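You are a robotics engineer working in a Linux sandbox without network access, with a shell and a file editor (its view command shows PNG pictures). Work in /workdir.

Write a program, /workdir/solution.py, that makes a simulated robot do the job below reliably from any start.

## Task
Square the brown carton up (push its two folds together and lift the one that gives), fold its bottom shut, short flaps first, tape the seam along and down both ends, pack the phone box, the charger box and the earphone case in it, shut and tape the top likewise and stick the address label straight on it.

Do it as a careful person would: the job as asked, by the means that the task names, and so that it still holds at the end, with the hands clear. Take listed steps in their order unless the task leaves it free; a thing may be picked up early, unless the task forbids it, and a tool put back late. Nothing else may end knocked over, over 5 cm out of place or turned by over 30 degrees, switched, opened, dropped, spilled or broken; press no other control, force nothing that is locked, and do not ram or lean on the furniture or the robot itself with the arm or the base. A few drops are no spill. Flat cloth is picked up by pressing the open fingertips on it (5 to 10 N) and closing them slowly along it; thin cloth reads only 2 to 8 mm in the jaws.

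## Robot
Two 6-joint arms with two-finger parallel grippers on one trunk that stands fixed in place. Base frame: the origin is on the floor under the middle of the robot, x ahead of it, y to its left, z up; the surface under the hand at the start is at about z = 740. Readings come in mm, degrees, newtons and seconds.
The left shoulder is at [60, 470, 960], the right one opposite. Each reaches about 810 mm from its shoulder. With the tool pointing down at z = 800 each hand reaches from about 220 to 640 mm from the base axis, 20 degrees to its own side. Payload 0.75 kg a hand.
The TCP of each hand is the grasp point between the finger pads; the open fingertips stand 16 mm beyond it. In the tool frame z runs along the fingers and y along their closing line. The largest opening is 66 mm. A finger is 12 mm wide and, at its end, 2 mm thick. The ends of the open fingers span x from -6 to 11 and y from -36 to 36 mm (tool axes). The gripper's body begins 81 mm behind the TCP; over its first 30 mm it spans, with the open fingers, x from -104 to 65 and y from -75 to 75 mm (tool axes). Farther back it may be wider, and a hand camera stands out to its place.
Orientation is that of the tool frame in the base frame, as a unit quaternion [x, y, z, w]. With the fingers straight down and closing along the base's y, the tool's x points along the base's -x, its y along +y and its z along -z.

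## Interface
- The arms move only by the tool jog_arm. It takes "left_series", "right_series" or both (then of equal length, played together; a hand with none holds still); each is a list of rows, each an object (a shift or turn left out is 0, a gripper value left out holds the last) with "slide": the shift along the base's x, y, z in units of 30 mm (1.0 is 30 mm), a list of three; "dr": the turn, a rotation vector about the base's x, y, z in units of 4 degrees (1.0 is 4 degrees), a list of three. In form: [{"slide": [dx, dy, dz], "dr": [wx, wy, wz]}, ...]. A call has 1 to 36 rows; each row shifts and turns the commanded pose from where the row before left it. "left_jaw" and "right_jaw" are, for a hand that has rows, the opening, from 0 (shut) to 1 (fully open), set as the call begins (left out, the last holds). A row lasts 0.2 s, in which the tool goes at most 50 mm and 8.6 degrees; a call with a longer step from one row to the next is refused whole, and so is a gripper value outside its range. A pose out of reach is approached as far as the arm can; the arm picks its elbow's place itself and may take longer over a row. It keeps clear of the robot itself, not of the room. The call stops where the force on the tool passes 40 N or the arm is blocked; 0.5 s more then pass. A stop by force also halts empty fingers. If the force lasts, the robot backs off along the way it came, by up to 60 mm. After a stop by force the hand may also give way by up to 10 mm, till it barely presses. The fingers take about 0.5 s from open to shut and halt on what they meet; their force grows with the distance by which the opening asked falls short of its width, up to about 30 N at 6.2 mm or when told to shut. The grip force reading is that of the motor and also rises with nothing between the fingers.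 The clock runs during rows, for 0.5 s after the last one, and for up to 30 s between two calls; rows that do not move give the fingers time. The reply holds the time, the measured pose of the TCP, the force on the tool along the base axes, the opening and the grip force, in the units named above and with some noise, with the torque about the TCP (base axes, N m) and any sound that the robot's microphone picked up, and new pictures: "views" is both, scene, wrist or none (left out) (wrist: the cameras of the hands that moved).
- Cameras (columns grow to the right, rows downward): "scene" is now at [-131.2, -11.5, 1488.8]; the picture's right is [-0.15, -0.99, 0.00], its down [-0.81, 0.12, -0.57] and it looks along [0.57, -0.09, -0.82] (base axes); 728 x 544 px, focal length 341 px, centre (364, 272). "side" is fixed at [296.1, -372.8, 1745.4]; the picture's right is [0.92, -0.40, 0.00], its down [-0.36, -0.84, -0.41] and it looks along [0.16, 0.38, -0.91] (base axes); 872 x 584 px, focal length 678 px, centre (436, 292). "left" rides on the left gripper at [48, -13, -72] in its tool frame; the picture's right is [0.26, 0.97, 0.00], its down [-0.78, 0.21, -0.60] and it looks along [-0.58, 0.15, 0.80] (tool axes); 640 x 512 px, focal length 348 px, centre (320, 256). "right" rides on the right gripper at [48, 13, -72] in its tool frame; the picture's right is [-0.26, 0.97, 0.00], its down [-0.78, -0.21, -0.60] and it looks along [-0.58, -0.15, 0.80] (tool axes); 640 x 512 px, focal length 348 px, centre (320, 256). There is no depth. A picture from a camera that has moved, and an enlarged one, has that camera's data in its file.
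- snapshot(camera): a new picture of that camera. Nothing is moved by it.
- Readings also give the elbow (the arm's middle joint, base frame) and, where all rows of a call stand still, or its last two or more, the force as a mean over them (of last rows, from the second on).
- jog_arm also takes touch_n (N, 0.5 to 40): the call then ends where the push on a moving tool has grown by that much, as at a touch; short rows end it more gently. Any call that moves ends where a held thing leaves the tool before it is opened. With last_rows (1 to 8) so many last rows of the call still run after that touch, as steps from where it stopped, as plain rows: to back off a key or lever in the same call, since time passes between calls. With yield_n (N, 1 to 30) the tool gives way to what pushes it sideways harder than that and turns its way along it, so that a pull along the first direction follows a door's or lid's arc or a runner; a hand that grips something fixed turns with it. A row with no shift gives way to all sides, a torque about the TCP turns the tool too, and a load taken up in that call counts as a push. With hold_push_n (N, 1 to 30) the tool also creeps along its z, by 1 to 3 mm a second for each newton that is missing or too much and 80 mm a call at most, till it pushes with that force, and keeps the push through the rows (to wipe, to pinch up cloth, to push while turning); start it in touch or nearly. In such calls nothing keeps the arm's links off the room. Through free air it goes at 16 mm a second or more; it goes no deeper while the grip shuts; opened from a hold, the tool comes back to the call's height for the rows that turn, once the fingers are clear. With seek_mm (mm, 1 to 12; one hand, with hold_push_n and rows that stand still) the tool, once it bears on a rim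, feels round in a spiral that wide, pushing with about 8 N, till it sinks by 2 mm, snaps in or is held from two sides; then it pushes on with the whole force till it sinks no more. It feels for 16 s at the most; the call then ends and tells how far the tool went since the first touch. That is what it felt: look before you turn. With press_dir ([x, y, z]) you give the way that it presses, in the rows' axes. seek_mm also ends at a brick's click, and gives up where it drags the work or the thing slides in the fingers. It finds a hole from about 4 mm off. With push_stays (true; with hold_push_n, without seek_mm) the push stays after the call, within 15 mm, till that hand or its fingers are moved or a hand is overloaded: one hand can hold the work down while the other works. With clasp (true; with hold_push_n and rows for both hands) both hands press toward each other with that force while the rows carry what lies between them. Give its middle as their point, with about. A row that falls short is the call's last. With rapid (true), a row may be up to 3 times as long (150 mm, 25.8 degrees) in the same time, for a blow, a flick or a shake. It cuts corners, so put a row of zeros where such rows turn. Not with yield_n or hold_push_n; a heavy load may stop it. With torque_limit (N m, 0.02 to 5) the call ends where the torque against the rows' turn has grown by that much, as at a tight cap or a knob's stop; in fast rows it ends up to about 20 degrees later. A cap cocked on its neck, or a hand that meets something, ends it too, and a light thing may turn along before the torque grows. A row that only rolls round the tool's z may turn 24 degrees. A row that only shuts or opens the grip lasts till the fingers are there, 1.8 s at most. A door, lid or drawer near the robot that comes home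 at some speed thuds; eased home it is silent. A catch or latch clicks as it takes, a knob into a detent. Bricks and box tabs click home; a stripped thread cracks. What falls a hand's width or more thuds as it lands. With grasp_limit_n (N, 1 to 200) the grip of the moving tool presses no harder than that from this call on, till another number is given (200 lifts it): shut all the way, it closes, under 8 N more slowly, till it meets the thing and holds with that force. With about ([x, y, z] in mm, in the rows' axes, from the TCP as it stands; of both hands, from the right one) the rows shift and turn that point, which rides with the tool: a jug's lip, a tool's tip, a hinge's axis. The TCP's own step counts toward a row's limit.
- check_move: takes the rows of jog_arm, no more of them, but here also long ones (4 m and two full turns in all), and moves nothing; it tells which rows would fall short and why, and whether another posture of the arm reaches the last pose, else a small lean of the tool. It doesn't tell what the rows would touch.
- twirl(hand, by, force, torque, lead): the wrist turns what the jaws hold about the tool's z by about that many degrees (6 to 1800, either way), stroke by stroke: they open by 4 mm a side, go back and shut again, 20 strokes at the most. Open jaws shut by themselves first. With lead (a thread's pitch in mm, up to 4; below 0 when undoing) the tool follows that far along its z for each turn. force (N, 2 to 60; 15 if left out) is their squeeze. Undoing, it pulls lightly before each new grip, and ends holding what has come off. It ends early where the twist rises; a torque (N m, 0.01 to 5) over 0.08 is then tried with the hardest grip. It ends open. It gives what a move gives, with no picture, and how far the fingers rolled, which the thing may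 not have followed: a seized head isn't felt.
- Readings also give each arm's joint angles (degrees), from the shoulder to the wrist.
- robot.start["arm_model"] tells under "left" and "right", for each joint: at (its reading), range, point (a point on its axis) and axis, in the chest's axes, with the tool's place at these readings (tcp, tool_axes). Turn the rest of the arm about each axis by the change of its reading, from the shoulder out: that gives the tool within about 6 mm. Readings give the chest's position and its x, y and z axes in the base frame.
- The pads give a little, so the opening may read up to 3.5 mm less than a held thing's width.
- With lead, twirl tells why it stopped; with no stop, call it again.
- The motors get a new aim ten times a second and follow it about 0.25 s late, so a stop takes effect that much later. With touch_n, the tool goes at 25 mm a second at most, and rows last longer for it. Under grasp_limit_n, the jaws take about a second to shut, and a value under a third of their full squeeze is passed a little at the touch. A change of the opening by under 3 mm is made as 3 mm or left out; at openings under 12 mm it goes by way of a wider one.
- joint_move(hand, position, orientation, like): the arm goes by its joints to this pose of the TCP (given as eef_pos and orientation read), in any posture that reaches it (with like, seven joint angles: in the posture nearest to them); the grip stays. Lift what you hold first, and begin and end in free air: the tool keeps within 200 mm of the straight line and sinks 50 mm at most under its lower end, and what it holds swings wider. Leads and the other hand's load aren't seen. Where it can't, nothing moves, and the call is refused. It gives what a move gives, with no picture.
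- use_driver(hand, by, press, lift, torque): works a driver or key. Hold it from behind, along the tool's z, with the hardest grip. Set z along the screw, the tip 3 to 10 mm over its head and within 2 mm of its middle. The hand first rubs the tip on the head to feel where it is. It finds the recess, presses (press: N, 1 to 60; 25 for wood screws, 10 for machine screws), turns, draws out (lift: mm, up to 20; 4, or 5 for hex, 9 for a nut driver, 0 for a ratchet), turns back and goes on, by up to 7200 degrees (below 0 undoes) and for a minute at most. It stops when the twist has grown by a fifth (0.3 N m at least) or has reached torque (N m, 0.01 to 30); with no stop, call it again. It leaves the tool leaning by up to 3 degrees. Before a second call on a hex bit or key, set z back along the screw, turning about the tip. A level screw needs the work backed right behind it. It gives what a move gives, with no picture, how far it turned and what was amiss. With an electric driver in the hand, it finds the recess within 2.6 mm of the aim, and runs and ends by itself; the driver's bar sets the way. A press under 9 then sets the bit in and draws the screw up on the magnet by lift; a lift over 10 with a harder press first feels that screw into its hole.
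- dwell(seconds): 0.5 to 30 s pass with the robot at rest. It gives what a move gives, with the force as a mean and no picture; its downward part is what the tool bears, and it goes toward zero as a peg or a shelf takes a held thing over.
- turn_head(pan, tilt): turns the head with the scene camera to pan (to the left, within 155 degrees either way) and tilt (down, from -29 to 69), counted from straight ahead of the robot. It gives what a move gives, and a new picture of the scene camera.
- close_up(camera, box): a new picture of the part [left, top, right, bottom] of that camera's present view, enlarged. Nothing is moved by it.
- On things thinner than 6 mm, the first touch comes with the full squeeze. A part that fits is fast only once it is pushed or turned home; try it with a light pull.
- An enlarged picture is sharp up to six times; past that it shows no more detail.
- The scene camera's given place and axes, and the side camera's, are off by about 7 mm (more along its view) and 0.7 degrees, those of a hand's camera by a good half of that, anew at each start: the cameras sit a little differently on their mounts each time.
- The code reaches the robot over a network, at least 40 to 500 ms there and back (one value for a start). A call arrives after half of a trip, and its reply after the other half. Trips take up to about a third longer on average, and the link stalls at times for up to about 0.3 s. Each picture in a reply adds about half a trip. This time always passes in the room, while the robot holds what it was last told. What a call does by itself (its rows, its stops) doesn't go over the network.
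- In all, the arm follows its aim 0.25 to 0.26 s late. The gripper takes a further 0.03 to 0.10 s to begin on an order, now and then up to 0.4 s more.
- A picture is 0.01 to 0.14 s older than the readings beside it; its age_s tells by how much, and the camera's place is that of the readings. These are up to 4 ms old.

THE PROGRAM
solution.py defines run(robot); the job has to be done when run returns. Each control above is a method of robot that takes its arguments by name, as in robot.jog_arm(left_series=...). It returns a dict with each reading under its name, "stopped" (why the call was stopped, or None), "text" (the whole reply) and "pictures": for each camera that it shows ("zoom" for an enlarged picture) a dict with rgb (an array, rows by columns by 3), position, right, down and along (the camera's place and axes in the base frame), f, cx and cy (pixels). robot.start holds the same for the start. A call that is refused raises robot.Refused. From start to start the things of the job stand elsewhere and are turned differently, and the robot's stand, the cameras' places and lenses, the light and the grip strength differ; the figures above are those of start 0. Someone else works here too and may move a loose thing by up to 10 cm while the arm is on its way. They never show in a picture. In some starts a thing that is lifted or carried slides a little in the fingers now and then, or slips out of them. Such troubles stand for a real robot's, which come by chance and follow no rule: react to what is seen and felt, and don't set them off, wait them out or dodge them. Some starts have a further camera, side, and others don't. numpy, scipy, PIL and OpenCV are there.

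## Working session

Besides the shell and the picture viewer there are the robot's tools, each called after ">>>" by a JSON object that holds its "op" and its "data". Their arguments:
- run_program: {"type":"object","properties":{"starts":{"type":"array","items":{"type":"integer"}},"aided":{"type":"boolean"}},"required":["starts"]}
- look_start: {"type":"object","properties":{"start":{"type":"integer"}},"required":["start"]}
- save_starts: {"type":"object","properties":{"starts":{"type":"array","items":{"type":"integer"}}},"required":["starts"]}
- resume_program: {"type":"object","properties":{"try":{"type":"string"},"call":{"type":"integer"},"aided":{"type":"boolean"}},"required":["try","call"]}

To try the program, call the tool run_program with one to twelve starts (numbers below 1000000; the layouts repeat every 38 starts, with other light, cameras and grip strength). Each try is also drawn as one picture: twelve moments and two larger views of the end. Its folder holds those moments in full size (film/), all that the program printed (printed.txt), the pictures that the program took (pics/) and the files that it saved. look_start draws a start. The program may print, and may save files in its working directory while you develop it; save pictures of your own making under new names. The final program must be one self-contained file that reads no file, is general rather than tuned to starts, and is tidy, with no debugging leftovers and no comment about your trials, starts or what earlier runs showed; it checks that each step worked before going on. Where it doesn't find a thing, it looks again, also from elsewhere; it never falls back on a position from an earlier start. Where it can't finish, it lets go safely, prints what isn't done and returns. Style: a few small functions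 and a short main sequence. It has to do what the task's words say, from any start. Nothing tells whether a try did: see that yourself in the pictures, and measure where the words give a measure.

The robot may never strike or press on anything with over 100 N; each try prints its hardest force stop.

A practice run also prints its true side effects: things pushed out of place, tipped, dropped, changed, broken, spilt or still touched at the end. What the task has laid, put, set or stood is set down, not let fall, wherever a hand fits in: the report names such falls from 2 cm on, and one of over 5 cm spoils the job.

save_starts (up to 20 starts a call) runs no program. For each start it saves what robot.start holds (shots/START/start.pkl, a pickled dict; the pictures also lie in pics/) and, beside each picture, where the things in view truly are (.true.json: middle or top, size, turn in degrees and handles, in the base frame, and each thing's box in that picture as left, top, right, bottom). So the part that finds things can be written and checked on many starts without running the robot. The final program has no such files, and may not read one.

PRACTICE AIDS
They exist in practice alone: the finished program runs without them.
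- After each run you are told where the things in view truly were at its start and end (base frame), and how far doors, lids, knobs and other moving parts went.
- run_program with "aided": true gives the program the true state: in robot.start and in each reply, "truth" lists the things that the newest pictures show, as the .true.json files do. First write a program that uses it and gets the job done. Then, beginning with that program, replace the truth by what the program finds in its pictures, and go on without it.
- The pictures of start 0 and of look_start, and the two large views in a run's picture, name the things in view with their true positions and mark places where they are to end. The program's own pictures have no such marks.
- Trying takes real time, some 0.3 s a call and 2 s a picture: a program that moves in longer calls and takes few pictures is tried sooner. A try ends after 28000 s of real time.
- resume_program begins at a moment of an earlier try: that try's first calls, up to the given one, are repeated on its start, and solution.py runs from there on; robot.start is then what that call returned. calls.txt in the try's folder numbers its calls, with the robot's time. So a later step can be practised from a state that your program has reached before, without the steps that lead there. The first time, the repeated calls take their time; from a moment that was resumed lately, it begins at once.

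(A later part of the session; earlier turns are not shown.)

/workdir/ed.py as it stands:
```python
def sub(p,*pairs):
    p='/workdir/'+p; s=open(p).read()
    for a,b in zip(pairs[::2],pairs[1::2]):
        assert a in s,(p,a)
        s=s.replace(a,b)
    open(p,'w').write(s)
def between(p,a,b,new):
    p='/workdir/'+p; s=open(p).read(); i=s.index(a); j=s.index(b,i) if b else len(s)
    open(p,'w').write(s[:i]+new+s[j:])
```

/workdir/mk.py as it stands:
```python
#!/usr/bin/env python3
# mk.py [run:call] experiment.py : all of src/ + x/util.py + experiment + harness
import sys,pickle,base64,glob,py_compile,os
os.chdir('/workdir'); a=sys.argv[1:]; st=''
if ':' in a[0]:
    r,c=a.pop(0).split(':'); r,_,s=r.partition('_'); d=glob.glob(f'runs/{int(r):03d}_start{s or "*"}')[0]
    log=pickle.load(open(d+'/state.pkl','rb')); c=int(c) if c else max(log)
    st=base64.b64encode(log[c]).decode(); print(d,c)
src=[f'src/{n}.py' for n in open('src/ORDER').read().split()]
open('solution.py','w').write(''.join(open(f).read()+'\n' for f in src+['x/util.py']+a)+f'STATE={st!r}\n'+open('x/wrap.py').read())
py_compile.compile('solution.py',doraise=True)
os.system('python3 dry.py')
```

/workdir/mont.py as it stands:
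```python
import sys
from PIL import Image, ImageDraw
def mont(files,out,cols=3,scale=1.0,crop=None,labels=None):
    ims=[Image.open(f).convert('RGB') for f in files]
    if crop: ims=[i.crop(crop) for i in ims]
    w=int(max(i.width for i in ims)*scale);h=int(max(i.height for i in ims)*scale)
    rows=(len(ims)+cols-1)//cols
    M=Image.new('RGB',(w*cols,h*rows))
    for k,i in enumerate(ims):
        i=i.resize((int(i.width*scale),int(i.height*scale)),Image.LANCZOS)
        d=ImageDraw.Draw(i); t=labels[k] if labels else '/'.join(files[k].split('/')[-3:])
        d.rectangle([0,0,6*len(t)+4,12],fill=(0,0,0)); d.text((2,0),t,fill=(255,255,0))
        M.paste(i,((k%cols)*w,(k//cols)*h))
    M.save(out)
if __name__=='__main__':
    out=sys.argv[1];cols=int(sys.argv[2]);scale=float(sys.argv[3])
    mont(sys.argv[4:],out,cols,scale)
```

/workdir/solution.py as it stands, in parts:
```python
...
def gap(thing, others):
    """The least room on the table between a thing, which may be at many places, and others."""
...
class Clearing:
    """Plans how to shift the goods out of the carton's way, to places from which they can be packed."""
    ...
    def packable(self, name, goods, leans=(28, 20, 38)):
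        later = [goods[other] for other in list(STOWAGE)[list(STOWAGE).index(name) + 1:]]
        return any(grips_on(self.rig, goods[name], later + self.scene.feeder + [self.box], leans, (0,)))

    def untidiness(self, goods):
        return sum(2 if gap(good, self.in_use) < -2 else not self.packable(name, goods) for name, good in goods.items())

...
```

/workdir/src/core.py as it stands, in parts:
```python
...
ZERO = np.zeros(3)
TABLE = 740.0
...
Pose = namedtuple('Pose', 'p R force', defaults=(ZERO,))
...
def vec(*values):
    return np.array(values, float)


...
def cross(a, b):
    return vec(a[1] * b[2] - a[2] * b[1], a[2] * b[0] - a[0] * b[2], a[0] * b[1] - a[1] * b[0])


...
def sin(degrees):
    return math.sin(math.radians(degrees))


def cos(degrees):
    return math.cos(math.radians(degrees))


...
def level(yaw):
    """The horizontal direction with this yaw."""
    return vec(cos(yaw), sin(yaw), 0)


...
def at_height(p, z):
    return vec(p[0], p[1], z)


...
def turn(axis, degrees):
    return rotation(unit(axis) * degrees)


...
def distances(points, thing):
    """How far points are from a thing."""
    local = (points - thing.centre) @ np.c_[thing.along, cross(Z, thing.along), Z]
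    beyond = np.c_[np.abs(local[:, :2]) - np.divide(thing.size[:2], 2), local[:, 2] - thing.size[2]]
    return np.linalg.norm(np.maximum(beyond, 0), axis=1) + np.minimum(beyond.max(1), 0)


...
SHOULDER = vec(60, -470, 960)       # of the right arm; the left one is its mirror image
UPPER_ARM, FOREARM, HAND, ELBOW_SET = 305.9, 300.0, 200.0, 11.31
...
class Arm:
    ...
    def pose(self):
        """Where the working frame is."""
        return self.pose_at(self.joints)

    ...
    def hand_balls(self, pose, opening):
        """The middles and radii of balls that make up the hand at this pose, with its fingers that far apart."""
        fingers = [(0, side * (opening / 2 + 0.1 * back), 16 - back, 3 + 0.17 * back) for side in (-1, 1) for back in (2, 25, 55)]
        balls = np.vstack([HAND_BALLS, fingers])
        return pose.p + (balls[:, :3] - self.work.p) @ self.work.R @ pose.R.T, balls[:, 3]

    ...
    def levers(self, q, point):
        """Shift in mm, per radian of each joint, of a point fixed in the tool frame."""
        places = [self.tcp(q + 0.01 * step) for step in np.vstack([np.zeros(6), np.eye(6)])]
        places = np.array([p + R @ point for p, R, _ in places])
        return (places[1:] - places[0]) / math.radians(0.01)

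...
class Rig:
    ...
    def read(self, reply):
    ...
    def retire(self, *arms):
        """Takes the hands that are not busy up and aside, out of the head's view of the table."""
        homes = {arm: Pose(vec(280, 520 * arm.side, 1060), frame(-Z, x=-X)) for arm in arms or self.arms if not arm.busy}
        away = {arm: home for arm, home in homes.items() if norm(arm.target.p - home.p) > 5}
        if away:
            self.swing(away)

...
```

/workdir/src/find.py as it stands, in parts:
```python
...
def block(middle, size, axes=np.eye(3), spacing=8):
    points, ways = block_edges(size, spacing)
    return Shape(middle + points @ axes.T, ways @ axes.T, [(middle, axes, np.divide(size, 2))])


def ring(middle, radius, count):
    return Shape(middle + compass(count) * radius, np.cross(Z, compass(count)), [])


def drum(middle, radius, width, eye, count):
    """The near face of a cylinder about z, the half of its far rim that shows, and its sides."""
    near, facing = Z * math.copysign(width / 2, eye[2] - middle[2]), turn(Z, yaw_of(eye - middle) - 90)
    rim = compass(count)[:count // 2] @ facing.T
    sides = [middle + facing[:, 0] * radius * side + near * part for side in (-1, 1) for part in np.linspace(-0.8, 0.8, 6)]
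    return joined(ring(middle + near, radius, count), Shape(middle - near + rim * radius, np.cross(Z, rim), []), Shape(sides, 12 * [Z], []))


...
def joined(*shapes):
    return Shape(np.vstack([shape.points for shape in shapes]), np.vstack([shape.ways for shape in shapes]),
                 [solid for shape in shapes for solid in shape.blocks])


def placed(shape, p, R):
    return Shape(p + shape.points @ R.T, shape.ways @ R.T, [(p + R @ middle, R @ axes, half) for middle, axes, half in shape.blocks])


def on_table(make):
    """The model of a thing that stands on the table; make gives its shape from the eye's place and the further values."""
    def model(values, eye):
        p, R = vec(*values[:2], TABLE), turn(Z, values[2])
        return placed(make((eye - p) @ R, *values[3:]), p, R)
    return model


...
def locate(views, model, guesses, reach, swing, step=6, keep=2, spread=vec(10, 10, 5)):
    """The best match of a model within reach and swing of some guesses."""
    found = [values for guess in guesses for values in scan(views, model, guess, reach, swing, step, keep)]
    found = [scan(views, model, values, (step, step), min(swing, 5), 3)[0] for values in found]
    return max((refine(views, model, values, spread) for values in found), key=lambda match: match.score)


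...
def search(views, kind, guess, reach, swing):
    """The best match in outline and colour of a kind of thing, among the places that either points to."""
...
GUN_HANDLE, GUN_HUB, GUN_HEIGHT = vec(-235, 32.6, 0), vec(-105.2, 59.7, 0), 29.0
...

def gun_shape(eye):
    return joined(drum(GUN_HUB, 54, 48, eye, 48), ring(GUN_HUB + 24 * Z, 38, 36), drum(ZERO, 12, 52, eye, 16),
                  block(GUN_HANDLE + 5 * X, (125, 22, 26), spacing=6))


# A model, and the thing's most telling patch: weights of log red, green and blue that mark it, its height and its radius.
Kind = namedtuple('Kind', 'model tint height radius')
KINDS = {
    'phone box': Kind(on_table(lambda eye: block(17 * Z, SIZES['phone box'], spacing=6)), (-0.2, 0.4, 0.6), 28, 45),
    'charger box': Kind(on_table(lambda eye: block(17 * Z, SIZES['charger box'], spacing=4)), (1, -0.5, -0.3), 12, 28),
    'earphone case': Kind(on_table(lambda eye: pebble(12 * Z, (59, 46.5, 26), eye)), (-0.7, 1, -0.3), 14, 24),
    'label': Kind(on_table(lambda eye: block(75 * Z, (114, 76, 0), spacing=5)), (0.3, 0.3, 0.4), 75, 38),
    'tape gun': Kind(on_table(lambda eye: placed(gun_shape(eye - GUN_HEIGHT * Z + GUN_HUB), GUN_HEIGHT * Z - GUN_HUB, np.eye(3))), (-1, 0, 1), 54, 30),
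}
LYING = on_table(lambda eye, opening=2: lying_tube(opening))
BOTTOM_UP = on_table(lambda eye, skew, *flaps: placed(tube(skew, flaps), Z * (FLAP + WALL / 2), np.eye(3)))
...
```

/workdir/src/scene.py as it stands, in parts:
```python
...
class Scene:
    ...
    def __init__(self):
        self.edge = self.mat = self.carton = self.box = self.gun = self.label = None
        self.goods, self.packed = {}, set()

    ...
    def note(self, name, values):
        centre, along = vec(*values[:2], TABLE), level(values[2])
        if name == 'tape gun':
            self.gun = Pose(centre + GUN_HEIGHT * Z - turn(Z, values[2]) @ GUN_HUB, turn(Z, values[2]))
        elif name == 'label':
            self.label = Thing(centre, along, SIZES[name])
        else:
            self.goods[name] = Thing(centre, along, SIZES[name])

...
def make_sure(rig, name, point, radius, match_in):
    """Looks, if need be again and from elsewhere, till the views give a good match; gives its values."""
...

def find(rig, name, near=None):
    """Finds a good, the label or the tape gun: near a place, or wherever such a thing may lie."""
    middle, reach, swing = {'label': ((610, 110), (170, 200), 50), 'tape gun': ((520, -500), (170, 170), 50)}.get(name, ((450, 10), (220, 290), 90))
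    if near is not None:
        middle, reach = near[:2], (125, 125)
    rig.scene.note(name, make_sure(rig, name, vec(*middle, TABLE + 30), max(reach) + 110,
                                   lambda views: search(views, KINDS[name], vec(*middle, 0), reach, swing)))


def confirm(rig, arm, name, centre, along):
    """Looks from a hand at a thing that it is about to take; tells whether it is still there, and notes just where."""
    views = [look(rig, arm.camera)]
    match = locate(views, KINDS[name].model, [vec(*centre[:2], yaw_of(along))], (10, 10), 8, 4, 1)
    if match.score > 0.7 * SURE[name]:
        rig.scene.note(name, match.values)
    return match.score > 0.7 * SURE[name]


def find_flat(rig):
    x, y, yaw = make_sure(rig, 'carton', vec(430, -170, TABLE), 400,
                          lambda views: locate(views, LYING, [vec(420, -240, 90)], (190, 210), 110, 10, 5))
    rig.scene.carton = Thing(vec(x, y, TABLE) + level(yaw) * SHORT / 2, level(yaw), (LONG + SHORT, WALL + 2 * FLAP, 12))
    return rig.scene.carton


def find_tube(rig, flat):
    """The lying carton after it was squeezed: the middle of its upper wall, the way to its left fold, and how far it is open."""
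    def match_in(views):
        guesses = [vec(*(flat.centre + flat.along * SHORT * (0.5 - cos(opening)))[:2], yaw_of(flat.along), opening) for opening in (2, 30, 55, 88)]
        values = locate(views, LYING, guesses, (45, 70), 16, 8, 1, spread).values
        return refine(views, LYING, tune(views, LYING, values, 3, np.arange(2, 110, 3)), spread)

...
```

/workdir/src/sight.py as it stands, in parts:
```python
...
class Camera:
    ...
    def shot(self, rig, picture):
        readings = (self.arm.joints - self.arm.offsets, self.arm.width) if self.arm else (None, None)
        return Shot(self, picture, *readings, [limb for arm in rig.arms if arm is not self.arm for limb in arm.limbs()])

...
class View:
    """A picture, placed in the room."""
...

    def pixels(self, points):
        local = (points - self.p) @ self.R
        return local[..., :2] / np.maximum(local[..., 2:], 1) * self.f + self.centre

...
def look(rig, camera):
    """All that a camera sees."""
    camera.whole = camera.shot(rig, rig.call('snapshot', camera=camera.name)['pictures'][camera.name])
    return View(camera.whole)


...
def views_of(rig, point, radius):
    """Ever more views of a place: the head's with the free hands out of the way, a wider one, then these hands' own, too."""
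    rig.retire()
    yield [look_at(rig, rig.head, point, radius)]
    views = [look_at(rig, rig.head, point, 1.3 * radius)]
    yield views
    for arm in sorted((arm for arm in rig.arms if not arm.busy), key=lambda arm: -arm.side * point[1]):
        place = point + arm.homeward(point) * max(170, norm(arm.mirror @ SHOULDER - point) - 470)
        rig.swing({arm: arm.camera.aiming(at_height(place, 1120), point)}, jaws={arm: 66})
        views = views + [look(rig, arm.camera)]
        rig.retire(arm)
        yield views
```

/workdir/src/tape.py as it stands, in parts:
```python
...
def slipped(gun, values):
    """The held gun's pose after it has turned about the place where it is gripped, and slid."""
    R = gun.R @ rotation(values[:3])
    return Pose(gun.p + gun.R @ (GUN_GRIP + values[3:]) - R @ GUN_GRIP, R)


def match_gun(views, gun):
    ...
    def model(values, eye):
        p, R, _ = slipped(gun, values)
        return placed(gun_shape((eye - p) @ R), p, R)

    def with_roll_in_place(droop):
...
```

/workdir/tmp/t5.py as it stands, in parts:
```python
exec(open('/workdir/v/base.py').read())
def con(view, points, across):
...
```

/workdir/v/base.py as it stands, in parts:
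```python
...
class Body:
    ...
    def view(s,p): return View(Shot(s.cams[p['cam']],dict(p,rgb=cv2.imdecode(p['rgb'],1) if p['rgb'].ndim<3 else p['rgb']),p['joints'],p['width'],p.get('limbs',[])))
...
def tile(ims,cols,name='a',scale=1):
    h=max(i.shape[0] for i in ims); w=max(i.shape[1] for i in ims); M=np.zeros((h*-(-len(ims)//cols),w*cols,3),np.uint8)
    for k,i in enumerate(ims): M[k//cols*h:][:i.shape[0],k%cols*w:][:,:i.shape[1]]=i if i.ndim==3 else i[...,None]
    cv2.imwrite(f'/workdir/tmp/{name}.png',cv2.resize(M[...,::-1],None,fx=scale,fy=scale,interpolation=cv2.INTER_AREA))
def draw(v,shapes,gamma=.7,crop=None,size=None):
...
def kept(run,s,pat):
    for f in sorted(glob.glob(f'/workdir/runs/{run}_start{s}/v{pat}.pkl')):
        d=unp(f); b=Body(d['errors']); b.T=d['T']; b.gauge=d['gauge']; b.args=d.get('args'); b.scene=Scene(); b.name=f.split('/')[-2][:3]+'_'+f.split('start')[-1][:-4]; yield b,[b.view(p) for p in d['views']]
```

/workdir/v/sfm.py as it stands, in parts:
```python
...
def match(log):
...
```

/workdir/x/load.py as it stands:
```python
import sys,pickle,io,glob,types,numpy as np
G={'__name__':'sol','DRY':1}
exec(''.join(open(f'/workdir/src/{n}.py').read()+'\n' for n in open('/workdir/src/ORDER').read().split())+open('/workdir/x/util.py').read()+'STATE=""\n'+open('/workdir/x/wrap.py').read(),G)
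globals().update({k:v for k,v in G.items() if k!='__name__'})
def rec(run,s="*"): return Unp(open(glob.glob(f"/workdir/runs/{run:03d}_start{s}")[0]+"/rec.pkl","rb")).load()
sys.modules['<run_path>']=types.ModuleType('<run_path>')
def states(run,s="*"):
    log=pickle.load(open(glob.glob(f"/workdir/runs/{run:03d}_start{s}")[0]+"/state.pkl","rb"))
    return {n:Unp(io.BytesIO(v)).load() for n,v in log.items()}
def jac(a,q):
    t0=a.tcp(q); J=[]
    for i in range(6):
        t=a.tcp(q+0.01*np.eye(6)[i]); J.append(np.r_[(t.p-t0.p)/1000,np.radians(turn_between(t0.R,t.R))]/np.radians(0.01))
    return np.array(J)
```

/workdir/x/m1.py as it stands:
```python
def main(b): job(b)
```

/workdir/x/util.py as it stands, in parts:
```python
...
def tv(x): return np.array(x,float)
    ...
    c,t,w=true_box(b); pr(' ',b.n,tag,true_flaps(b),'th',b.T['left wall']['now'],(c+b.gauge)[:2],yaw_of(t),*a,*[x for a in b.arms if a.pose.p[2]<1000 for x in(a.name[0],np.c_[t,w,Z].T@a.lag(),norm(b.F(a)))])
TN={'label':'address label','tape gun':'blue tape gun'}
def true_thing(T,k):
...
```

```bash
cd /workdir; cat > v/hs.py <<'E'
exec(open('/workdir/v/base.py').read())
ims=[]
for k,(b,vs) in enumerate(kept(126,4,'*hand')):
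    v=vs[0]; (p,R,_),w=b.args
    ax=0 if k==2 else 1
    S=3; u=np.arange(-130,130,1/S); z=np.arange(-200,30,1/S)
    pts=p+u[None,:,None]*R[:,ax]+z[:,None,None]*R[:,2]
    im=cv2.remap((255*(v.rgb/255.)**.45).astype(np.uint8),np.float32(v.pixels(pts)),None,cv2.INTER_CUBIC)
    for t in range(-120,130,20):
        cv2.line(im,((t+130)*S,0),((t+130)*S,8),(255,0,0)); cv2.putText(im,str(t),((t+130)*S-12,22),0,.4,(255,0,0))
        for s in range(-180,30,20): cv2.circle(im,((t+130)*S,(s+200)*S),1,(255,0,0),-1)
    for s in range(-180,30,20): cv2.putText(im,str(s),(0,(s+200)*S+4),0,.4,(255,0,0))
    a=b.left; m,r=a.hand_balls(Pose(vec(0,0,16),np.eye(3)),w)
    for mm,rr in zip(m,r): cv2.circle(im,(int((mm[ax]+130)*S),int((mm[2]+200)*S)),int(rr*S),(0,255,255),1)
    ims.append(im); print((v.p-p)@R)
tile(ims,2)
E
python3 v/hs.py
```

```text
[330.69  -2.77 -53.68]
[-330.95    2.68  -53.86]
[   0.19 -330.45  -52.18]
[330.02  -0.27 -53.05]
```

View /workdir/tmp/a.png

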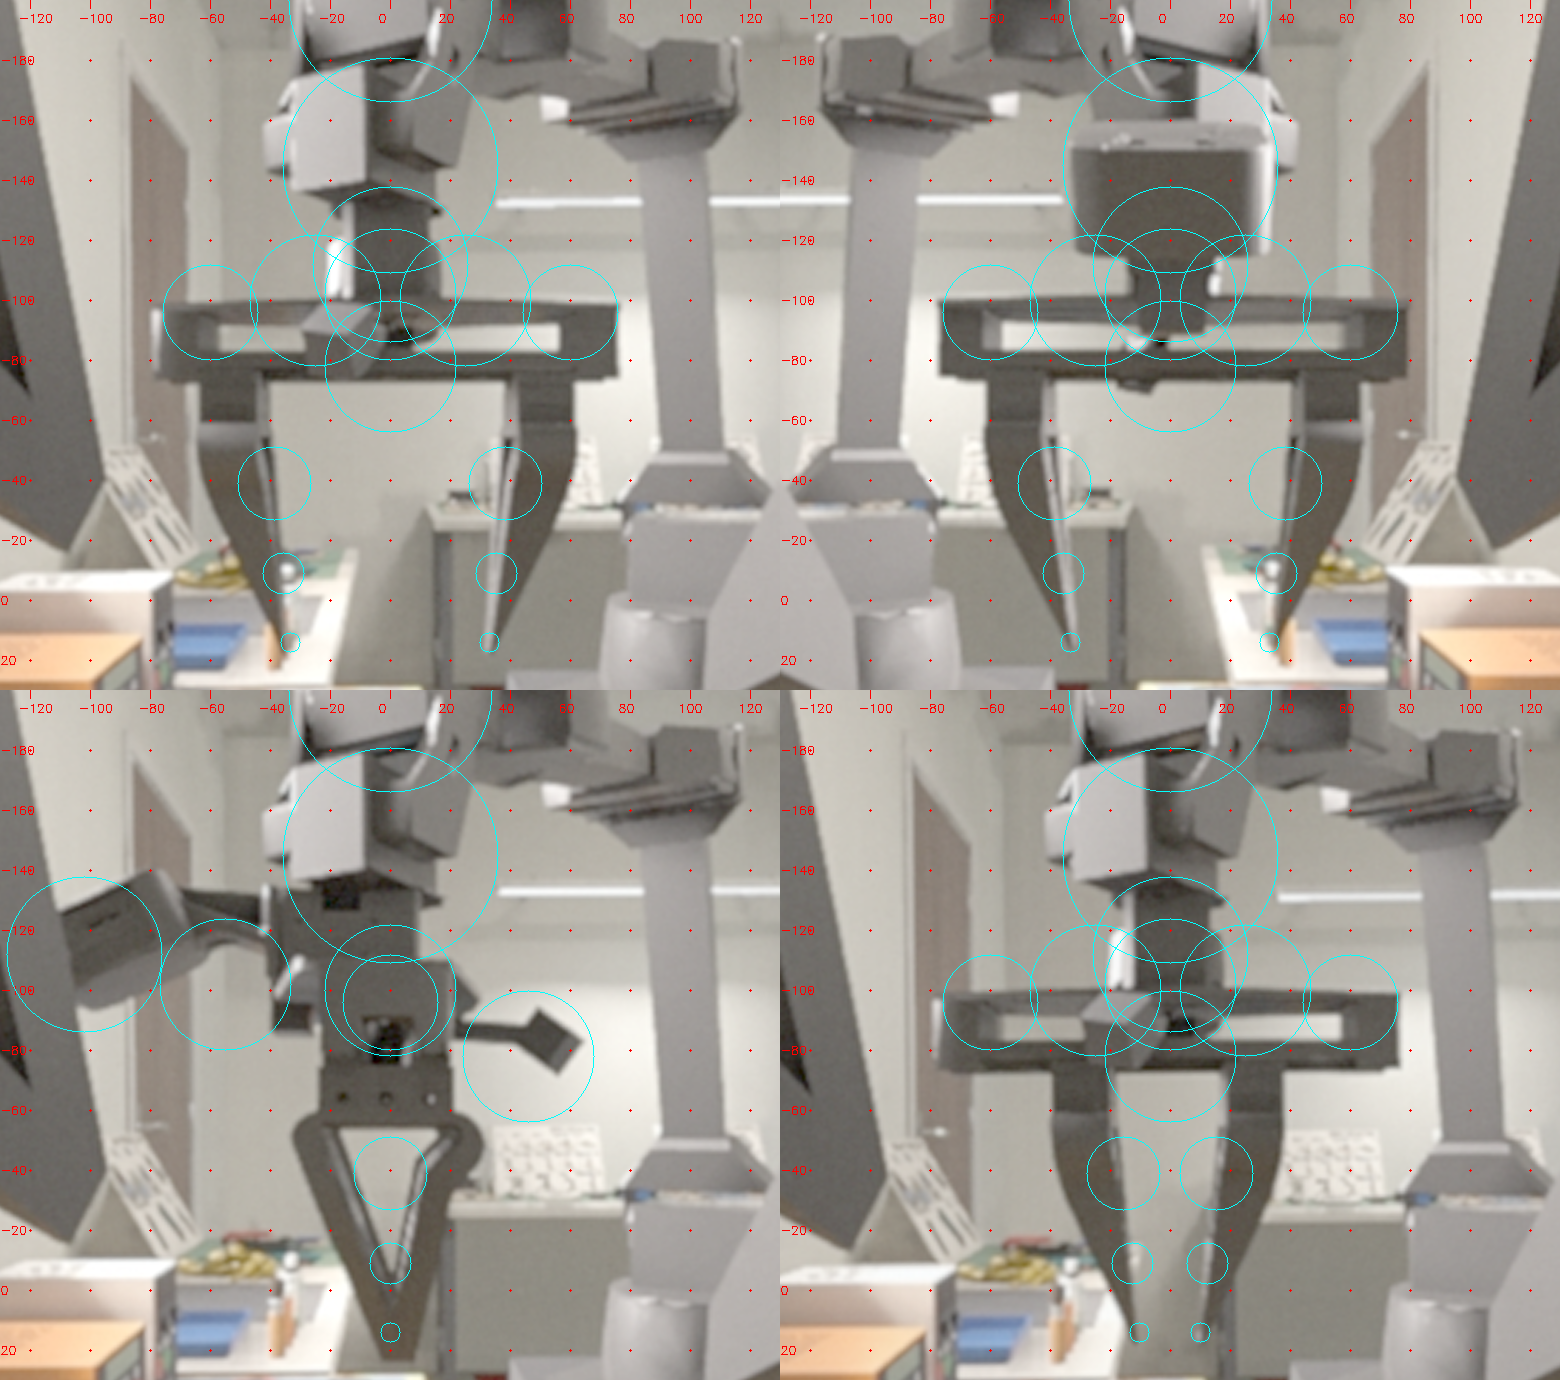

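```bash
cd /workdir
python3 - <<'E'
from ed import *
between('src/core.py',"# Balls that make up a hand without","class Arm:",'''# The hand as groups of balls (x, y, z in the tool frame, and radius): rail and wrist, camera, bracket; and one shut finger.
HAND_PARTS = [np.array([(x, y, -85, 16) for x in (-7, 7) for y in (-62, -31, 0, 31, 62)] + [(0, 0, -122, 28), (0, 0, -160, 36), (0, 0, -200, 34)]),
              np.array([(54, 0, -82, 22), (25, 0, -95, 14)]), np.array([(-90, -10, -117, 24), (-90, 10, -117, 24), (-45, 0, -112, 24)])]
FINGER_BALLS = np.array([(x * (0.35 * back + 1), 0.34 * back, 16 - back, 3 + back / 25) for back in (2, 20, 40, 64) for x in (-1, 0, 1)])


''')
between('src/core.py',"    def hand_balls(","    def levers(",'''    def hand_balls(self, pose, opening):
        """The groups of balls (middles, radii) that make up the hand at this pose, with its fingers that far apart."""
        fingers = [(FINGER_BALLS + (0, opening / 2, 0, 0)) * (1, side, 1, 1) for side in (-1, 1)]
        return [(pose.p + (part[:, :3] - self.work.p) @ self.work.R @ pose.R.T, part[:, 3]) for part in HAND_PARTS + fingers]

    def clearance(self, pose, things, opening):
        """The least room between things and the hand with what it holds."""
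        cargo = [([pose.p + pose.R @ middle], [radius]) for middle, radius in self.cargo]
        middles, radii = map(np.concatenate, zip(*self.hand_balls(pose, opening), *cargo))
        return min([(distances(middles, thing) - radii).min() for thing in things], default=math.inf)

    def limbs(self):
        """The arm as it stands, in groups of balls whose hulls hold it."""
        q, hand = self.joints, self.hand_balls(self.pose, self.width)
        elbow = self.mirror @ (SHOULDER + UPPER_ARM * (level(q[0]) * sin(q[1] + ELBOW_SET) + Z * cos(q[1] + ELBOW_SET)))
        return [(middles, radii + 3) for middles, radii in hand] + [(np.array([hand[0][0][-1], elbow]), vec(38, 55)),
                                                                   (np.array([elbow, self.mirror @ SHOULDER]), vec(55, 55))]

''')
E
cat ed.py dry.py x/fake.py; grep -n "hand_balls\|HAND_BALLS" src/* x/util.py x/fake.py
```

```text
def sub(p,*pairs):
    p='/workdir/'+p; s=open(p).read()
    for a,b in zip(pairs[::2],pairs[1::2]):
        assert a in s,(p,a)
        s=s.replace(a,b)
    open(p,'w').write(s)
def between(p,a,b,new):
    p='/workdir/'+p; s=open(p).read(); i=s.index(a); j=s.index(b,i) if b else len(s)
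    open(p,'w').write(s[:i]+new+s[j:])
#!/usr/bin/env python3
"""kinematic dry run of solution.py (ideal arms, ideal perception): dry.py [layouts]"""
import sys,io,contextlib,pickle,os,traceback
os.chdir('/workdir'); sys.path.insert(0,'.'); from tab import truth
G={'__name__':'sol','DRY':True}; exec(compile(open('solution.py').read(),'solution.py','exec'),G); globals().update({k:v for k,v in G.items() if k[0]!='_'})
exec(open('x/fake.py').read())
play=Rig.play; warn={}
def fake(s,tracks,jaws=None,**k):
    for arm,t in tracks.items():
        Q=np.array([q for q,f in t])
        if Q[:,4].min()<11 or Q[:,2].min()<44 or abs(Q[:,[3,5]]).max()>163:
            f=sys._getframe()
            while f.f_code.co_name in('fake','play','move','swing','reach','grip','settle','feel','retire','go','roll','leave'): f=f.f_back
            warn.setdefault(f'{arm.name[0]} {f.f_code.co_name}',f'{Q[:,2].min():.0f}/{Q[:,4].min():.0f}/{abs(Q[:,[3,5]]).max():.0f}')
    play(s,tracks,jaws,**k)
    for arm in s.arms: arm.joints=arm.goal
    for arm,w in (jaws or {}).items():
        arm.width=min(w,66); f=sys._getframe()
        while f and f.f_code.co_name not in('take','take_gun','take_label'): f=f.f_back
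        if f and not w: arm.width=f.f_locals.get('width',21 if 'gun' in f.f_code.co_name else 0)
Rig.play=fake
for n in map(int,sys.argv[1:] or [25]):
    d=pickle.load(open(f'shots/{n}/start.pkl','rb')); T={k.replace('brown carton ',''):v for k,v in truth(n).items()}; warn.clear()
    if 'back wall' not in T: c=T['brown carton']; T['back wall']={'axis':level(c['yaw']-90),'centre':tv(c['centre'])+150*level(c['yaw'])}
    W.clear(); W['scene']=true_scene(T)
    class Fake:
        class Refused(Exception): pass
        start=d
        def __getattr__(s,n): return lambda **k: dict(stopped=None,text='',pictures=dict(d['pictures'],zoom=d['pictures']['scene']))
    try: run(Fake()); r='ok'
    except Exception as e: r=repr(e)+' '+' < '.join(f'{f.name}:{f.lineno}' for f in traceback.extract_tb(e.__traceback__)[:2:-1] if f.name not in('<lambda>','steps_of'))
    print('dry',n,r,DEV[0].n,*[f'({k} {v})' for k,v in warn.items()],flush=True)
W={}
def stub(f): G[f.__name__[1:]]=f
@stub
def _calibrate(b): pass
@stub
def _survey(b): b.retire(); b.scene=W['scene']
@stub
def _find(b,k,near=None):
    if k in W: b.scene.note(k,(*W[k].centre[:2],yaw_of(W[k].along)+90*(W[k].size[0]<W[k].size[1])))
@stub
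def _confirm(*a): return True
@hook
def _put_down(old,b,k,grip): W[k]=grip.good; old(b,k,grip)
@hook
def _drag_paths(old,arm,stops): W['flat']=stops[-1]; return old(arm,stops)
@stub
def _find_flat(b):
    if 'flat' in W: b.scene.carton=Thing(*W['flat'],(370,248,12))
    return b.scene.carton
@stub
def _find_tube(b,flat): return flat.centre+flat.along*75+155*Z,flat.along,92
@stub
def _find_box(b,box,*a,**k): b.scene.note_box(box); return box
@stub
def _sight_gun(b):
    if W.get('work') is not b.right.work: b.right.hold(slipped(b.right.pose,vec(0,float(os.environ.get('DROOP',0)),0,0,0,0)),5,GUN_BALLS); W['work']=b.right.work
@hook
def _Stroke(old,*a):
    s=old(*a); go=s.go
    s.place=lambda: (lambda p:p+X*20*(-2<p[2]<10 and p[0]<0)-Z*10*(p[0]>118))((s.rig.right.pose.p-s.origin)@s.axes)
    s.go=lambda *st:(go(*st),['rip'])[1]
    return s
@stub
def _shows_tape(*a): return True
@stub
def _label_on(b,box): return True
for k,v in STEPS.items():
    if v.__name__ in G: STEPS[k]=G[v.__name__]
src/core.py:221:    def hand_balls(self, pose, opening):
src/core.py:229:        middles, radii = map(np.concatenate, zip(*self.hand_balls(pose, opening), *cargo))
src/core.py:234:        q, hand = self.joints, self.hand_balls(self.pose, self.width)
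```

```bash
cd /workdir; cat >> x/fake.py <<'E'
@hook
def _clear_the_way(old,b):
    old(b); c=Clearing(b,b.scene); u=c.untidiness(b.scene.goods)
    if u: warn['untidy']=[(k[:4],'zone' if gap(g,c.in_use)<-2 else 'pack') for k,g in b.scene.goods.items() if gap(g,c.in_use)<-2 or not c.packable(k,b.scene.goods)]
E
cat > dryall.sh <<'E'
#!/bin/bash
cd /workdir; (python3 dry.py $(seq 0 2 37) > tmp/d0.txt &  python3 dry.py $(seq 1 2 37) > tmp/d1.txt; wait); cat tmp/d0.txt tmp/d1.txt | sort -k2 -n | grep -E "${1:-untidy|Trouble|Error}" | cut -c1-260; echo done
E
chmod +x dryall.sh; ./mk.py x/m1.py; time ./dryall.sh
```

```text
dry 25 ok 363 (r spread_long_flaps 101/36/163)
done
real	2m48.157s
user	5m32.056s
sys	0m0.353s
```

```bash
cd /workdir; for d in runs/12[0-5]_start*; do echo $d; sed -n '/tape its top/,$p' $d/log.txt 2>/dev/null | sed -n '/ held /,/across/p' | grep -v "box \[" | cut -c1-110; done 2>/dev/null | head -80; python3 - <<'E'
import glob
from mont import mont
f=sorted(glob.glob('/workdir/runs/125_start4/pics/*.png'))
mont(f[-5:]+sorted(glob.glob('/workdir/runs/125_start4/film/*.png'))[-1:],'tmp/a.png',3,0.7)
E
```

```text
runs/120_start0
runs/121_start12
runs/121_start19
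runs/121_start28
runs/121_start35
runs/121_start4
runs/121_start8
runs/122_start4
runs/123_start4
runs/124_start4
runs/125_start28
runs/125_start35
runs/125_start4
  449 held [95 -30 97 -29] th 87 [369 -104] 137 r [2 -1 2] 5
  454 bent [95 -30 98 44] th 87 [368 -106] 138 3 l [1 1 -3] 12 r [0 -1 4] 3
  466 bent [95 -30 99 46] th 87 [368 -105] 138 3 l [2 -2 -4] 11 r [-2 -1 4] 2
  474 before [95 -30 100 16] th 87 [368 -105] 138 l [0 1 1] 9 r [-2 -1 5] 2
  475 42 [95 -30 99 30] th 87 [356 -125] 148 l [-3 -7 3] 11 r [-1 -1 5] 2
  476 66 [95 -30 99 50] th 87 [356 -125] 148 l [3 2 -2] 15 r [-1 -1 5] 2
  477 90 [95 -30 99 89] th 87 [356 -125] 148 l [4 3 -2] 11 r [-1 -1 5] 2
  485 before [95 -30 91 90] th 87 [356 -125] 148 l [2 2 0] 19 r [0 0 1] 4
  486 6 [95 7 91 90] th 87 [356 -125] 148 l [2 2 0] 19 r [1 3 1] 10
  487 54 [95 58 91 90] th 87 [356 -125] 148 l [3 2 -1] 19 r [0 -4 6] 14
  488 90 [95 90 91 90] th 87 [356 -125] 148 l [3 2 -1] 19 r [0 2 -1] 14
  496 across [95 90 90 90] th 87 [356 -125] 148 l [1 2 0] 23 r [0 2 -1] 13
runs/125_start8
  652 held [94 -30 93 -29] th 87 [374 -106] 137 r [1 3 -2] 5
  658 bent [94 -30 96 46] th 87 [374 -108] 138 3 l [2 -1 -3] 13 r [0 2 0] 6
  668 before [94 -30 98 15] th 87 [373 -108] 138 l [-1 0 3] 7 r [-1 2 2] 3
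  669 42 [94 -30 97 28] th 87 [358 -132] 150 l [-4 -13 -2] 11 r [-1 1 2] 2
  670 66 [94 -30 97 46] th 87 [358 -132] 150 l [1 -3 -6] 12 r [-1 1 2] 3
  671 90 [94 -30 97 83] th 87 [358 -132] 150 l [1 -2 -6] 13 r [-1 2 2] 2
  681 before [94 -30 88 74] th 87 [358 -132] 150 l [8 12 -6] 21 r [0 0 2] 9
  682 6 [94 6 88 74] th 87 [358 -132] 150 l [8 12 -6] 21 r [-1 0 1] 10
  683 54 [94 55 89 75] th 87 [359 -132] 150 l [8 12 -6] 21 r [0 -9 6] 14
  684 90 [94 90 90 75] th 87 [358 -132] 150 l [8 12 -6] 19 r [1 0 -2] 12
  693 across [94 90 90 86] th 87 [350 -145] 151 l [5 7 -2] 23 r [1 0 -2] 13
```

View /workdir/tmp/a.png

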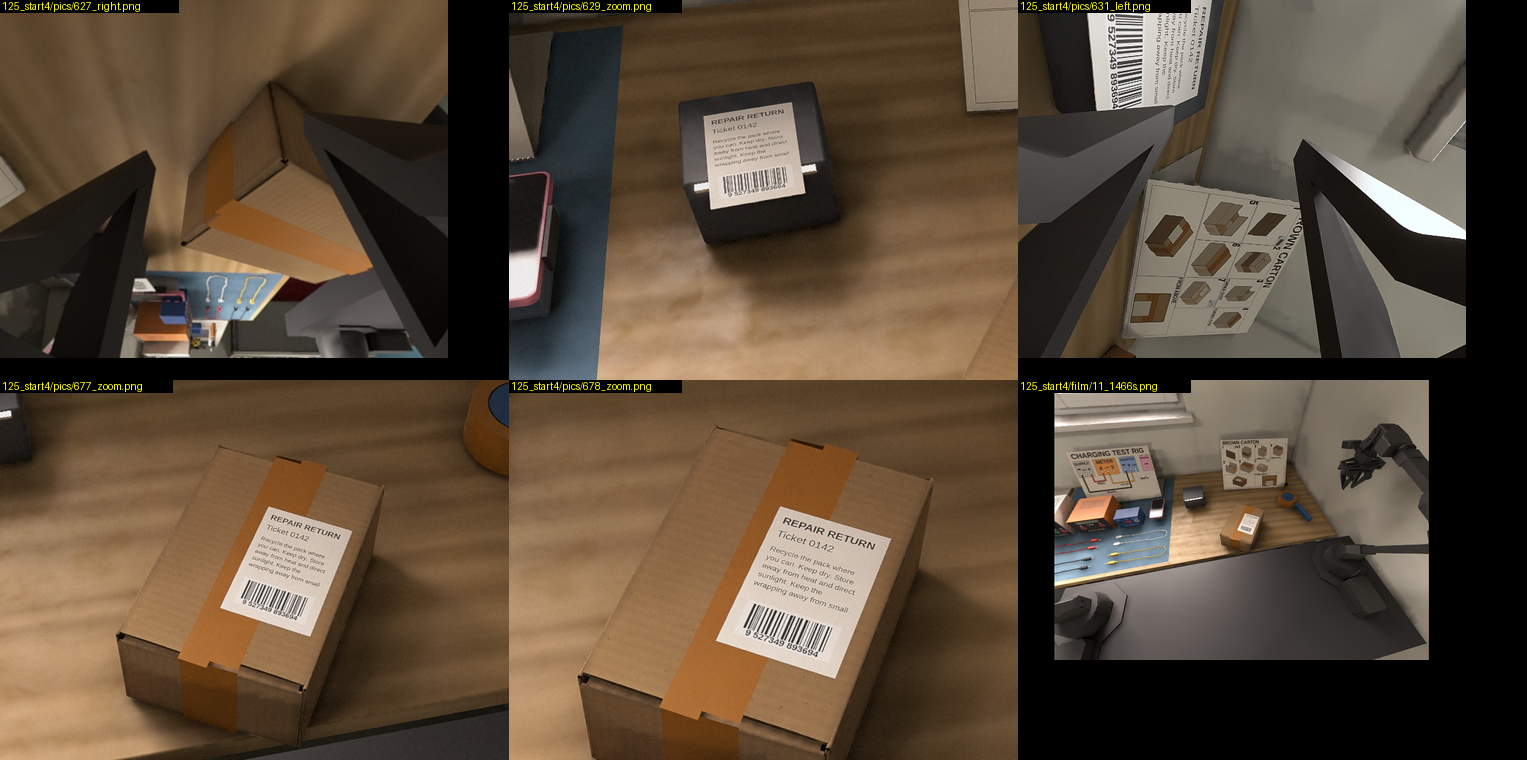

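```bash
cd /workdir; ls runs/125_start28/*.pkl | tail -8; cat > v/fg.py <<'E'
exec(open('/workdir/v/base.py').read())
for b,vs in kept(125,28,'272_tape'):
    g=b.T['blue tape gun']; print(g,b.gauge)
    R=turn(Z,g['yaw'])@np.diag([1,-1,-1.]); p=tv(g['centre'])+R@vec(141.5,-50.5,0)+b.gauge
    ims=[]
    for v in vs:
        S=2.2; x=np.arange(-320,40,1/S); y=np.arange(-40,140,1/S)
        for z in (-29,-13):
            pts=p+x[None,:,None]*R[:,0]+y[:,None,None]*R[:,1]+z*R[:,2]
            im=cv2.remap((255*(v.rgb/255.)**.6).astype(np.uint8),np.float32(v.pixels(pts)),None,cv2.INTER_CUBIC)
            for t in range(-300,40,20):
                cv2.putText(im,str(t),(int((t+320)*S)-12,12),0,.35,(255,255,0))
                for s in range(-40,140,20): cv2.circle(im,(int((t+320)*S),int((s+40)*S)),1,(255,255,0),-1)
            for s in range(-20,140,20): cv2.putText(im,str(s),(0,int((s+40)*S)+4),0,.35,(255,255,0))
            ims.append(im)
    tile(ims,2)
E
python3 v/fg.py
```

```text
runs/125_start28/v248_box.pkl
runs/125_start28/v258_box.pkl
runs/125_start28/v267_box.pkl
runs/125_start28/v272_tape.pkl
runs/125_start28/v277_box.pkl
runs/125_start28/v287_box.pkl
runs/125_start28/v297_box.pkl
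runs/125_start28/v302_tape.pkl
{'name': 'blue tape gun', 'centre': [413.0, -274.0, 767.0], 'size': [307.0, 125.0, 58.0], 'yaw': 29.0, 'tilt': 176, 'foot_top_z': [727.0, 808.0], 'handles': [[323.0, -304.0, 761.0]]} [-0.81 -1.65  0.  ]
```

View /workdir/tmp/a.png

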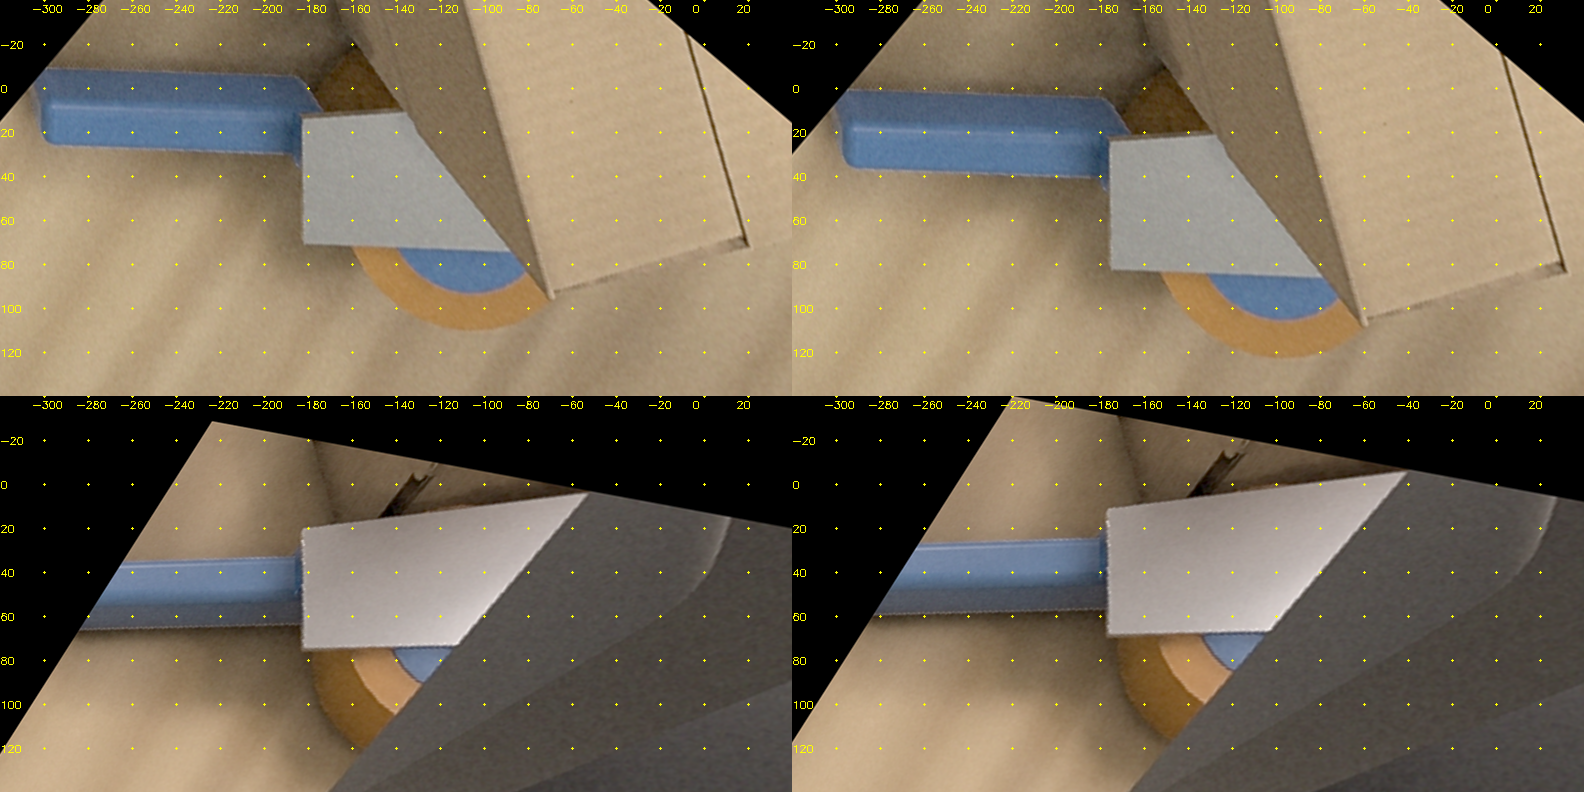

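```bash
cd /workdir; cp -r src src_125; python3 - <<'E'
from ed import *
sub('src/sight.py','''        views = views + [look(rig, arm.camera)]
        rig.retire(arm)
        yield views
''','''        views = views + [look(rig, arm.camera)]
        rig.retire(arm)
        yield from (views, views[-1:])
''','''    def pixels(self, points):''','''    def without(self, thing):
        """The same view, with what a thing covers left out."""
        corners = np.array(list(product((-0.5, 0.5), (-0.5, 0.5), (0, 1)))) * thing.size
        corners = thing.centre + corners @ np.array([thing.along, cross(Z, thing.along), Z])
        return View(self.shot._replace(limbs=self.shot.limbs + [(corners, np.ones(8))]))

    def pixels(self, points):''')
sub('src/find.py','''def gun_shape(eye):
    return joined(drum(GUN_HUB, 54, 48, eye, 48), ring(GUN_HUB + 24 * Z, 38, 36), drum(ZERO, 12, 52, eye, 16),
                  block(GUN_HANDLE + 5 * X, (125, 22, 26), spacing=6))
''','''def gun_shape(eye):
    face = ring(GUN_HUB + 24 * Z, 38, 36) if eye[2] > 0 else block(vec(-100, 43, -27), (160, 58, 0))
    return joined(drum(GUN_HUB, 54, 48, eye, 48), face, drum(ZERO, 12, 52, eye, 16), block(GUN_HANDLE + 5 * X, (125, 22, 26), spacing=6))


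def lying_gun(values, point, upturned=False):
    """The pose of the gun on the table, with this point of it at x, y."""
    R = turn(Z, values[2]) @ (turn(X, 180) @ turn(Y, 4) if upturned else np.eye(3))
    return Pose(vec(*values[:2], TABLE + GUN_HEIGHT) - at_height(R @ point, (R @ GUN_HUB)[2]), R)


def gun_at(pose, eye):
    return placed(gun_shape((eye - pose.p) @ pose.R), pose.p, pose.R)
''',"""    'tape gun': Kind(on_table(lambda eye: placed(gun_shape(eye - GUN_HEIGHT * Z + GUN_HUB), GUN_HEIGHT * Z - GUN_HUB, np.eye(3))), (-1, 0, 1), 54, 30),
}
""","""    'tape gun': Kind(lambda values, eye: gun_at(lying_gun(values, GUN_HUB), eye), (-1, 0, 1), 54, 30),
}
FALLEN_GUNS = {upturned: Kind(lambda values, eye, upturned=upturned: gun_at(lying_gun(values, GUN_HANDLE, upturned), eye), (-1, 0, 1), 30, 16)
               for upturned in (False, True)}
""")
sub('src/scene.py',"self.gun = Pose(centre + GUN_HEIGHT * Z - turn(Z, values[2]) @ GUN_HUB, turn(Z, values[2]))","self.gun = self.gun_home = lying_gun(values, GUN_HUB)",
"self.box = self.gun = self.label","self.box = self.gun = self.gun_home = self.label")
sub('src/tape.py','''        p, R, _ = slipped(gun, values)
        return placed(gun_shape((eye - p) @ R), p, R)
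''','''        return gun_at(slipped(gun, values), eye)
''')
E
cat > v/fg.py <<'E'
exec(open('/workdir/v/base.py').read())
ims=[]
S=states(125,28)
for b,vs in kept(125,28,'272_tape'):
    g=b.T['blue tape gun']; carton=S[272]['scene'].carton
    for views in ([vs[0]],vs,[vs[1]]):
      for mask in (0,1):
        w=[v.without(carton) for v in views] if mask else views
        for up,kind in FALLEN_GUNS.items():
            t=time.time(); m=search(w,kind,vec(450,-350,0),(260,260),180); print(len(views),mask,up,m,round(time.time()-t))
        if len(views)==2 and mask: ims=[draw(v,[(kind.model,m.values)]) for v in w]
    print(g['handles'],g['yaw'])
tile(ims,2)
E
python3 v/fg.py
```

```text
1 0 False Match(values=array([ 327.37, -296.9 , -152.61]), score=np.float64(0.18547074019687876)) 26
1 0 True Match(values=array([ 327.71, -303.24, -155.23]), score=np.float64(0.2088907681029642)) 27
1 1 False Match(values=array([ 317.94, -301.67,   27.11]), score=np.float64(0.19419201204932457)) 27
1 1 True Match(values=array([ 323.84, -305.04,   29.39]), score=np.float64(0.29761925776978915)) 26
2 0 False Match(values=array([ 748.17, -212.56,  172.33]), score=np.float64(0.09728449188387861)) 55
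2 0 True Match(values=array([ 323.39, -305.31,   29.18]), score=np.float64(0.18383445511321106)) 54
2 1 False Match(values=array([ 746.23, -212.34,  170.51]), score=np.float64(0.11024366227211901)) 57
2 1 True Match(values=array([ 323.42, -305.26,   29.12]), score=np.float64(0.23793804534817628)) 58
1 0 False Match(values=array([ 324.03, -309.55, -149.59]), score=np.float64(0.1498977512332565)) 26
1 0 True Match(values=array([ 323.21, -305.33,   28.95]), score=np.float64(0.1632890959360796)) 24
1 1 False Match(values=array([ 324.03, -309.55, -149.59]), score=np.float64(0.14992372364017137)) 28
1 1 True Match(values=array([ 323.12, -305.38,   28.97]), score=np.float64(0.17868746567561167)) 28
[[323.0, -304.0, 761.0]] 29.0
```

```bash
cd /workdir; python3 - <<'E'
from ed import *
between('src/find.py',"FALLEN_GUNS = ","LYING = ","HANDLE = Kind(on_table(lambda eye: block(25 * Z, (125, 22, 26), spacing=5)), (-1, 0, 1), 30, 16)\n")
sub('src/find.py','''def lying_gun(values, point, upturned=False):
    """The pose of the gun on the table, with this point of it at x, y."""
    R = turn(Z, values[2]) @ (turn(X, 180) @ turn(Y, 4) if upturned else np.eye(3))
    return Pose(vec(*values[:2], TABLE + GUN_HEIGHT) - at_height(R @ point, (R @ GUN_HUB)[2]), R)
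''','''def lying_gun(point, x, y, yaw, upturned=0):
    """The pose of the gun on the table, with this point of it at x, y."""
    R = turn(Z, yaw) @ (turn(X, 180) @ turn(Y, 4) if round(upturned) else np.eye(3))
    return Pose(vec(x, y, TABLE + GUN_HEIGHT) - at_height(R @ point, (R @ GUN_HUB)[2]), R)
''',"lying_gun(values, GUN_HUB)","lying_gun(GUN_HUB, *values)")
sub('src/scene.py',"lying_gun(values, GUN_HUB)","lying_gun(GUN_HUB, *values)")
between('src/scene.py',"def find(rig","def confirm(",'''def find(rig, name, near=None):
    """Finds a good, the label or the tape gun: near a place, or else wherever such a thing may lie."""
    def look_within(middle, reach):
        rig.scene.note(name, make_sure(rig, name, vec(*middle, TABLE + 30), max(reach) + 110,
                                       lambda views: search(views, KINDS[name], vec(*middle, 0), reach, swing)))

    *area, swing = {'label': ((610, 110), (170, 200), 50), 'tape gun': ((520, -500), (170, 170), 50)}.get(name, ((450, 10), (220, 290), 90))
    if near is not None:
        with suppress(Trouble):
            return look_within(near[:2], (125, 125))
    look_within(*area)


def find_fallen_gun(rig):
    """Finds the tape gun by its handle, whichever way round and up it has come to lie."""
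    def model(values, eye):
        return gun_at(lying_gun(GUN_HANDLE, *values), eye)

    def match_in(views):
        views = [view.without(rig.scene.carton) for view in views]
        (x, y, yaw), score = search(views, HANDLE, middle, (300, 330), 90)
        options = (locate(views, model, [vec(x, y, yaw + about, upturned)], (16, 16), 6, 4, 1, vec(10, 10, 5, 0.1))
                   for about, upturned in product((0, 180), (0, 1)))
        return max(options, key=lambda match: match.score)._replace(score=score)

    middle = vec(480, -330, 0)
    rig.scene.gun = lying_gun(GUN_HANDLE, *make_sure(rig, 'tape gun', middle + TABLE * Z, 400, match_in))
    return rig.scene.gun


''')
E
cat > v/fg.py <<'E'
exec(open('/workdir/v/base.py').read())
S=states(125,28)
for b,vs in kept(125,28,'272_tape'):
    g=b.T['blue tape gun']; b.scene.carton=S[272]['scene'].carton
    for views in ([vs[0]],vs,[vs[1]]):
        def ms(rig,name,p,r,f):
            t=time.time(); m=f(views); print(m,round(time.time()-t)); return m.values
        G['make_sure']=ms; find_fallen_gun(b)
    print(g['handles'],g['yaw'])
E
python3 v/fg.py
```

```text
Match(values=array([ 323.95, -305.08,   29.32,    1.  ]), score=np.float64(0.3636934759619239)) 4
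Match(values=array([ 773.6 , -217.73,  170.35,    1.  ]), score=np.float64(0.23381489701292313)) 8
Match(values=array([ 782.11, -323.04,  193.29,    1.  ]), score=np.float64(0.2670631455440148)) 4
[[323.0, -304.0, 761.0]] 29.0
```

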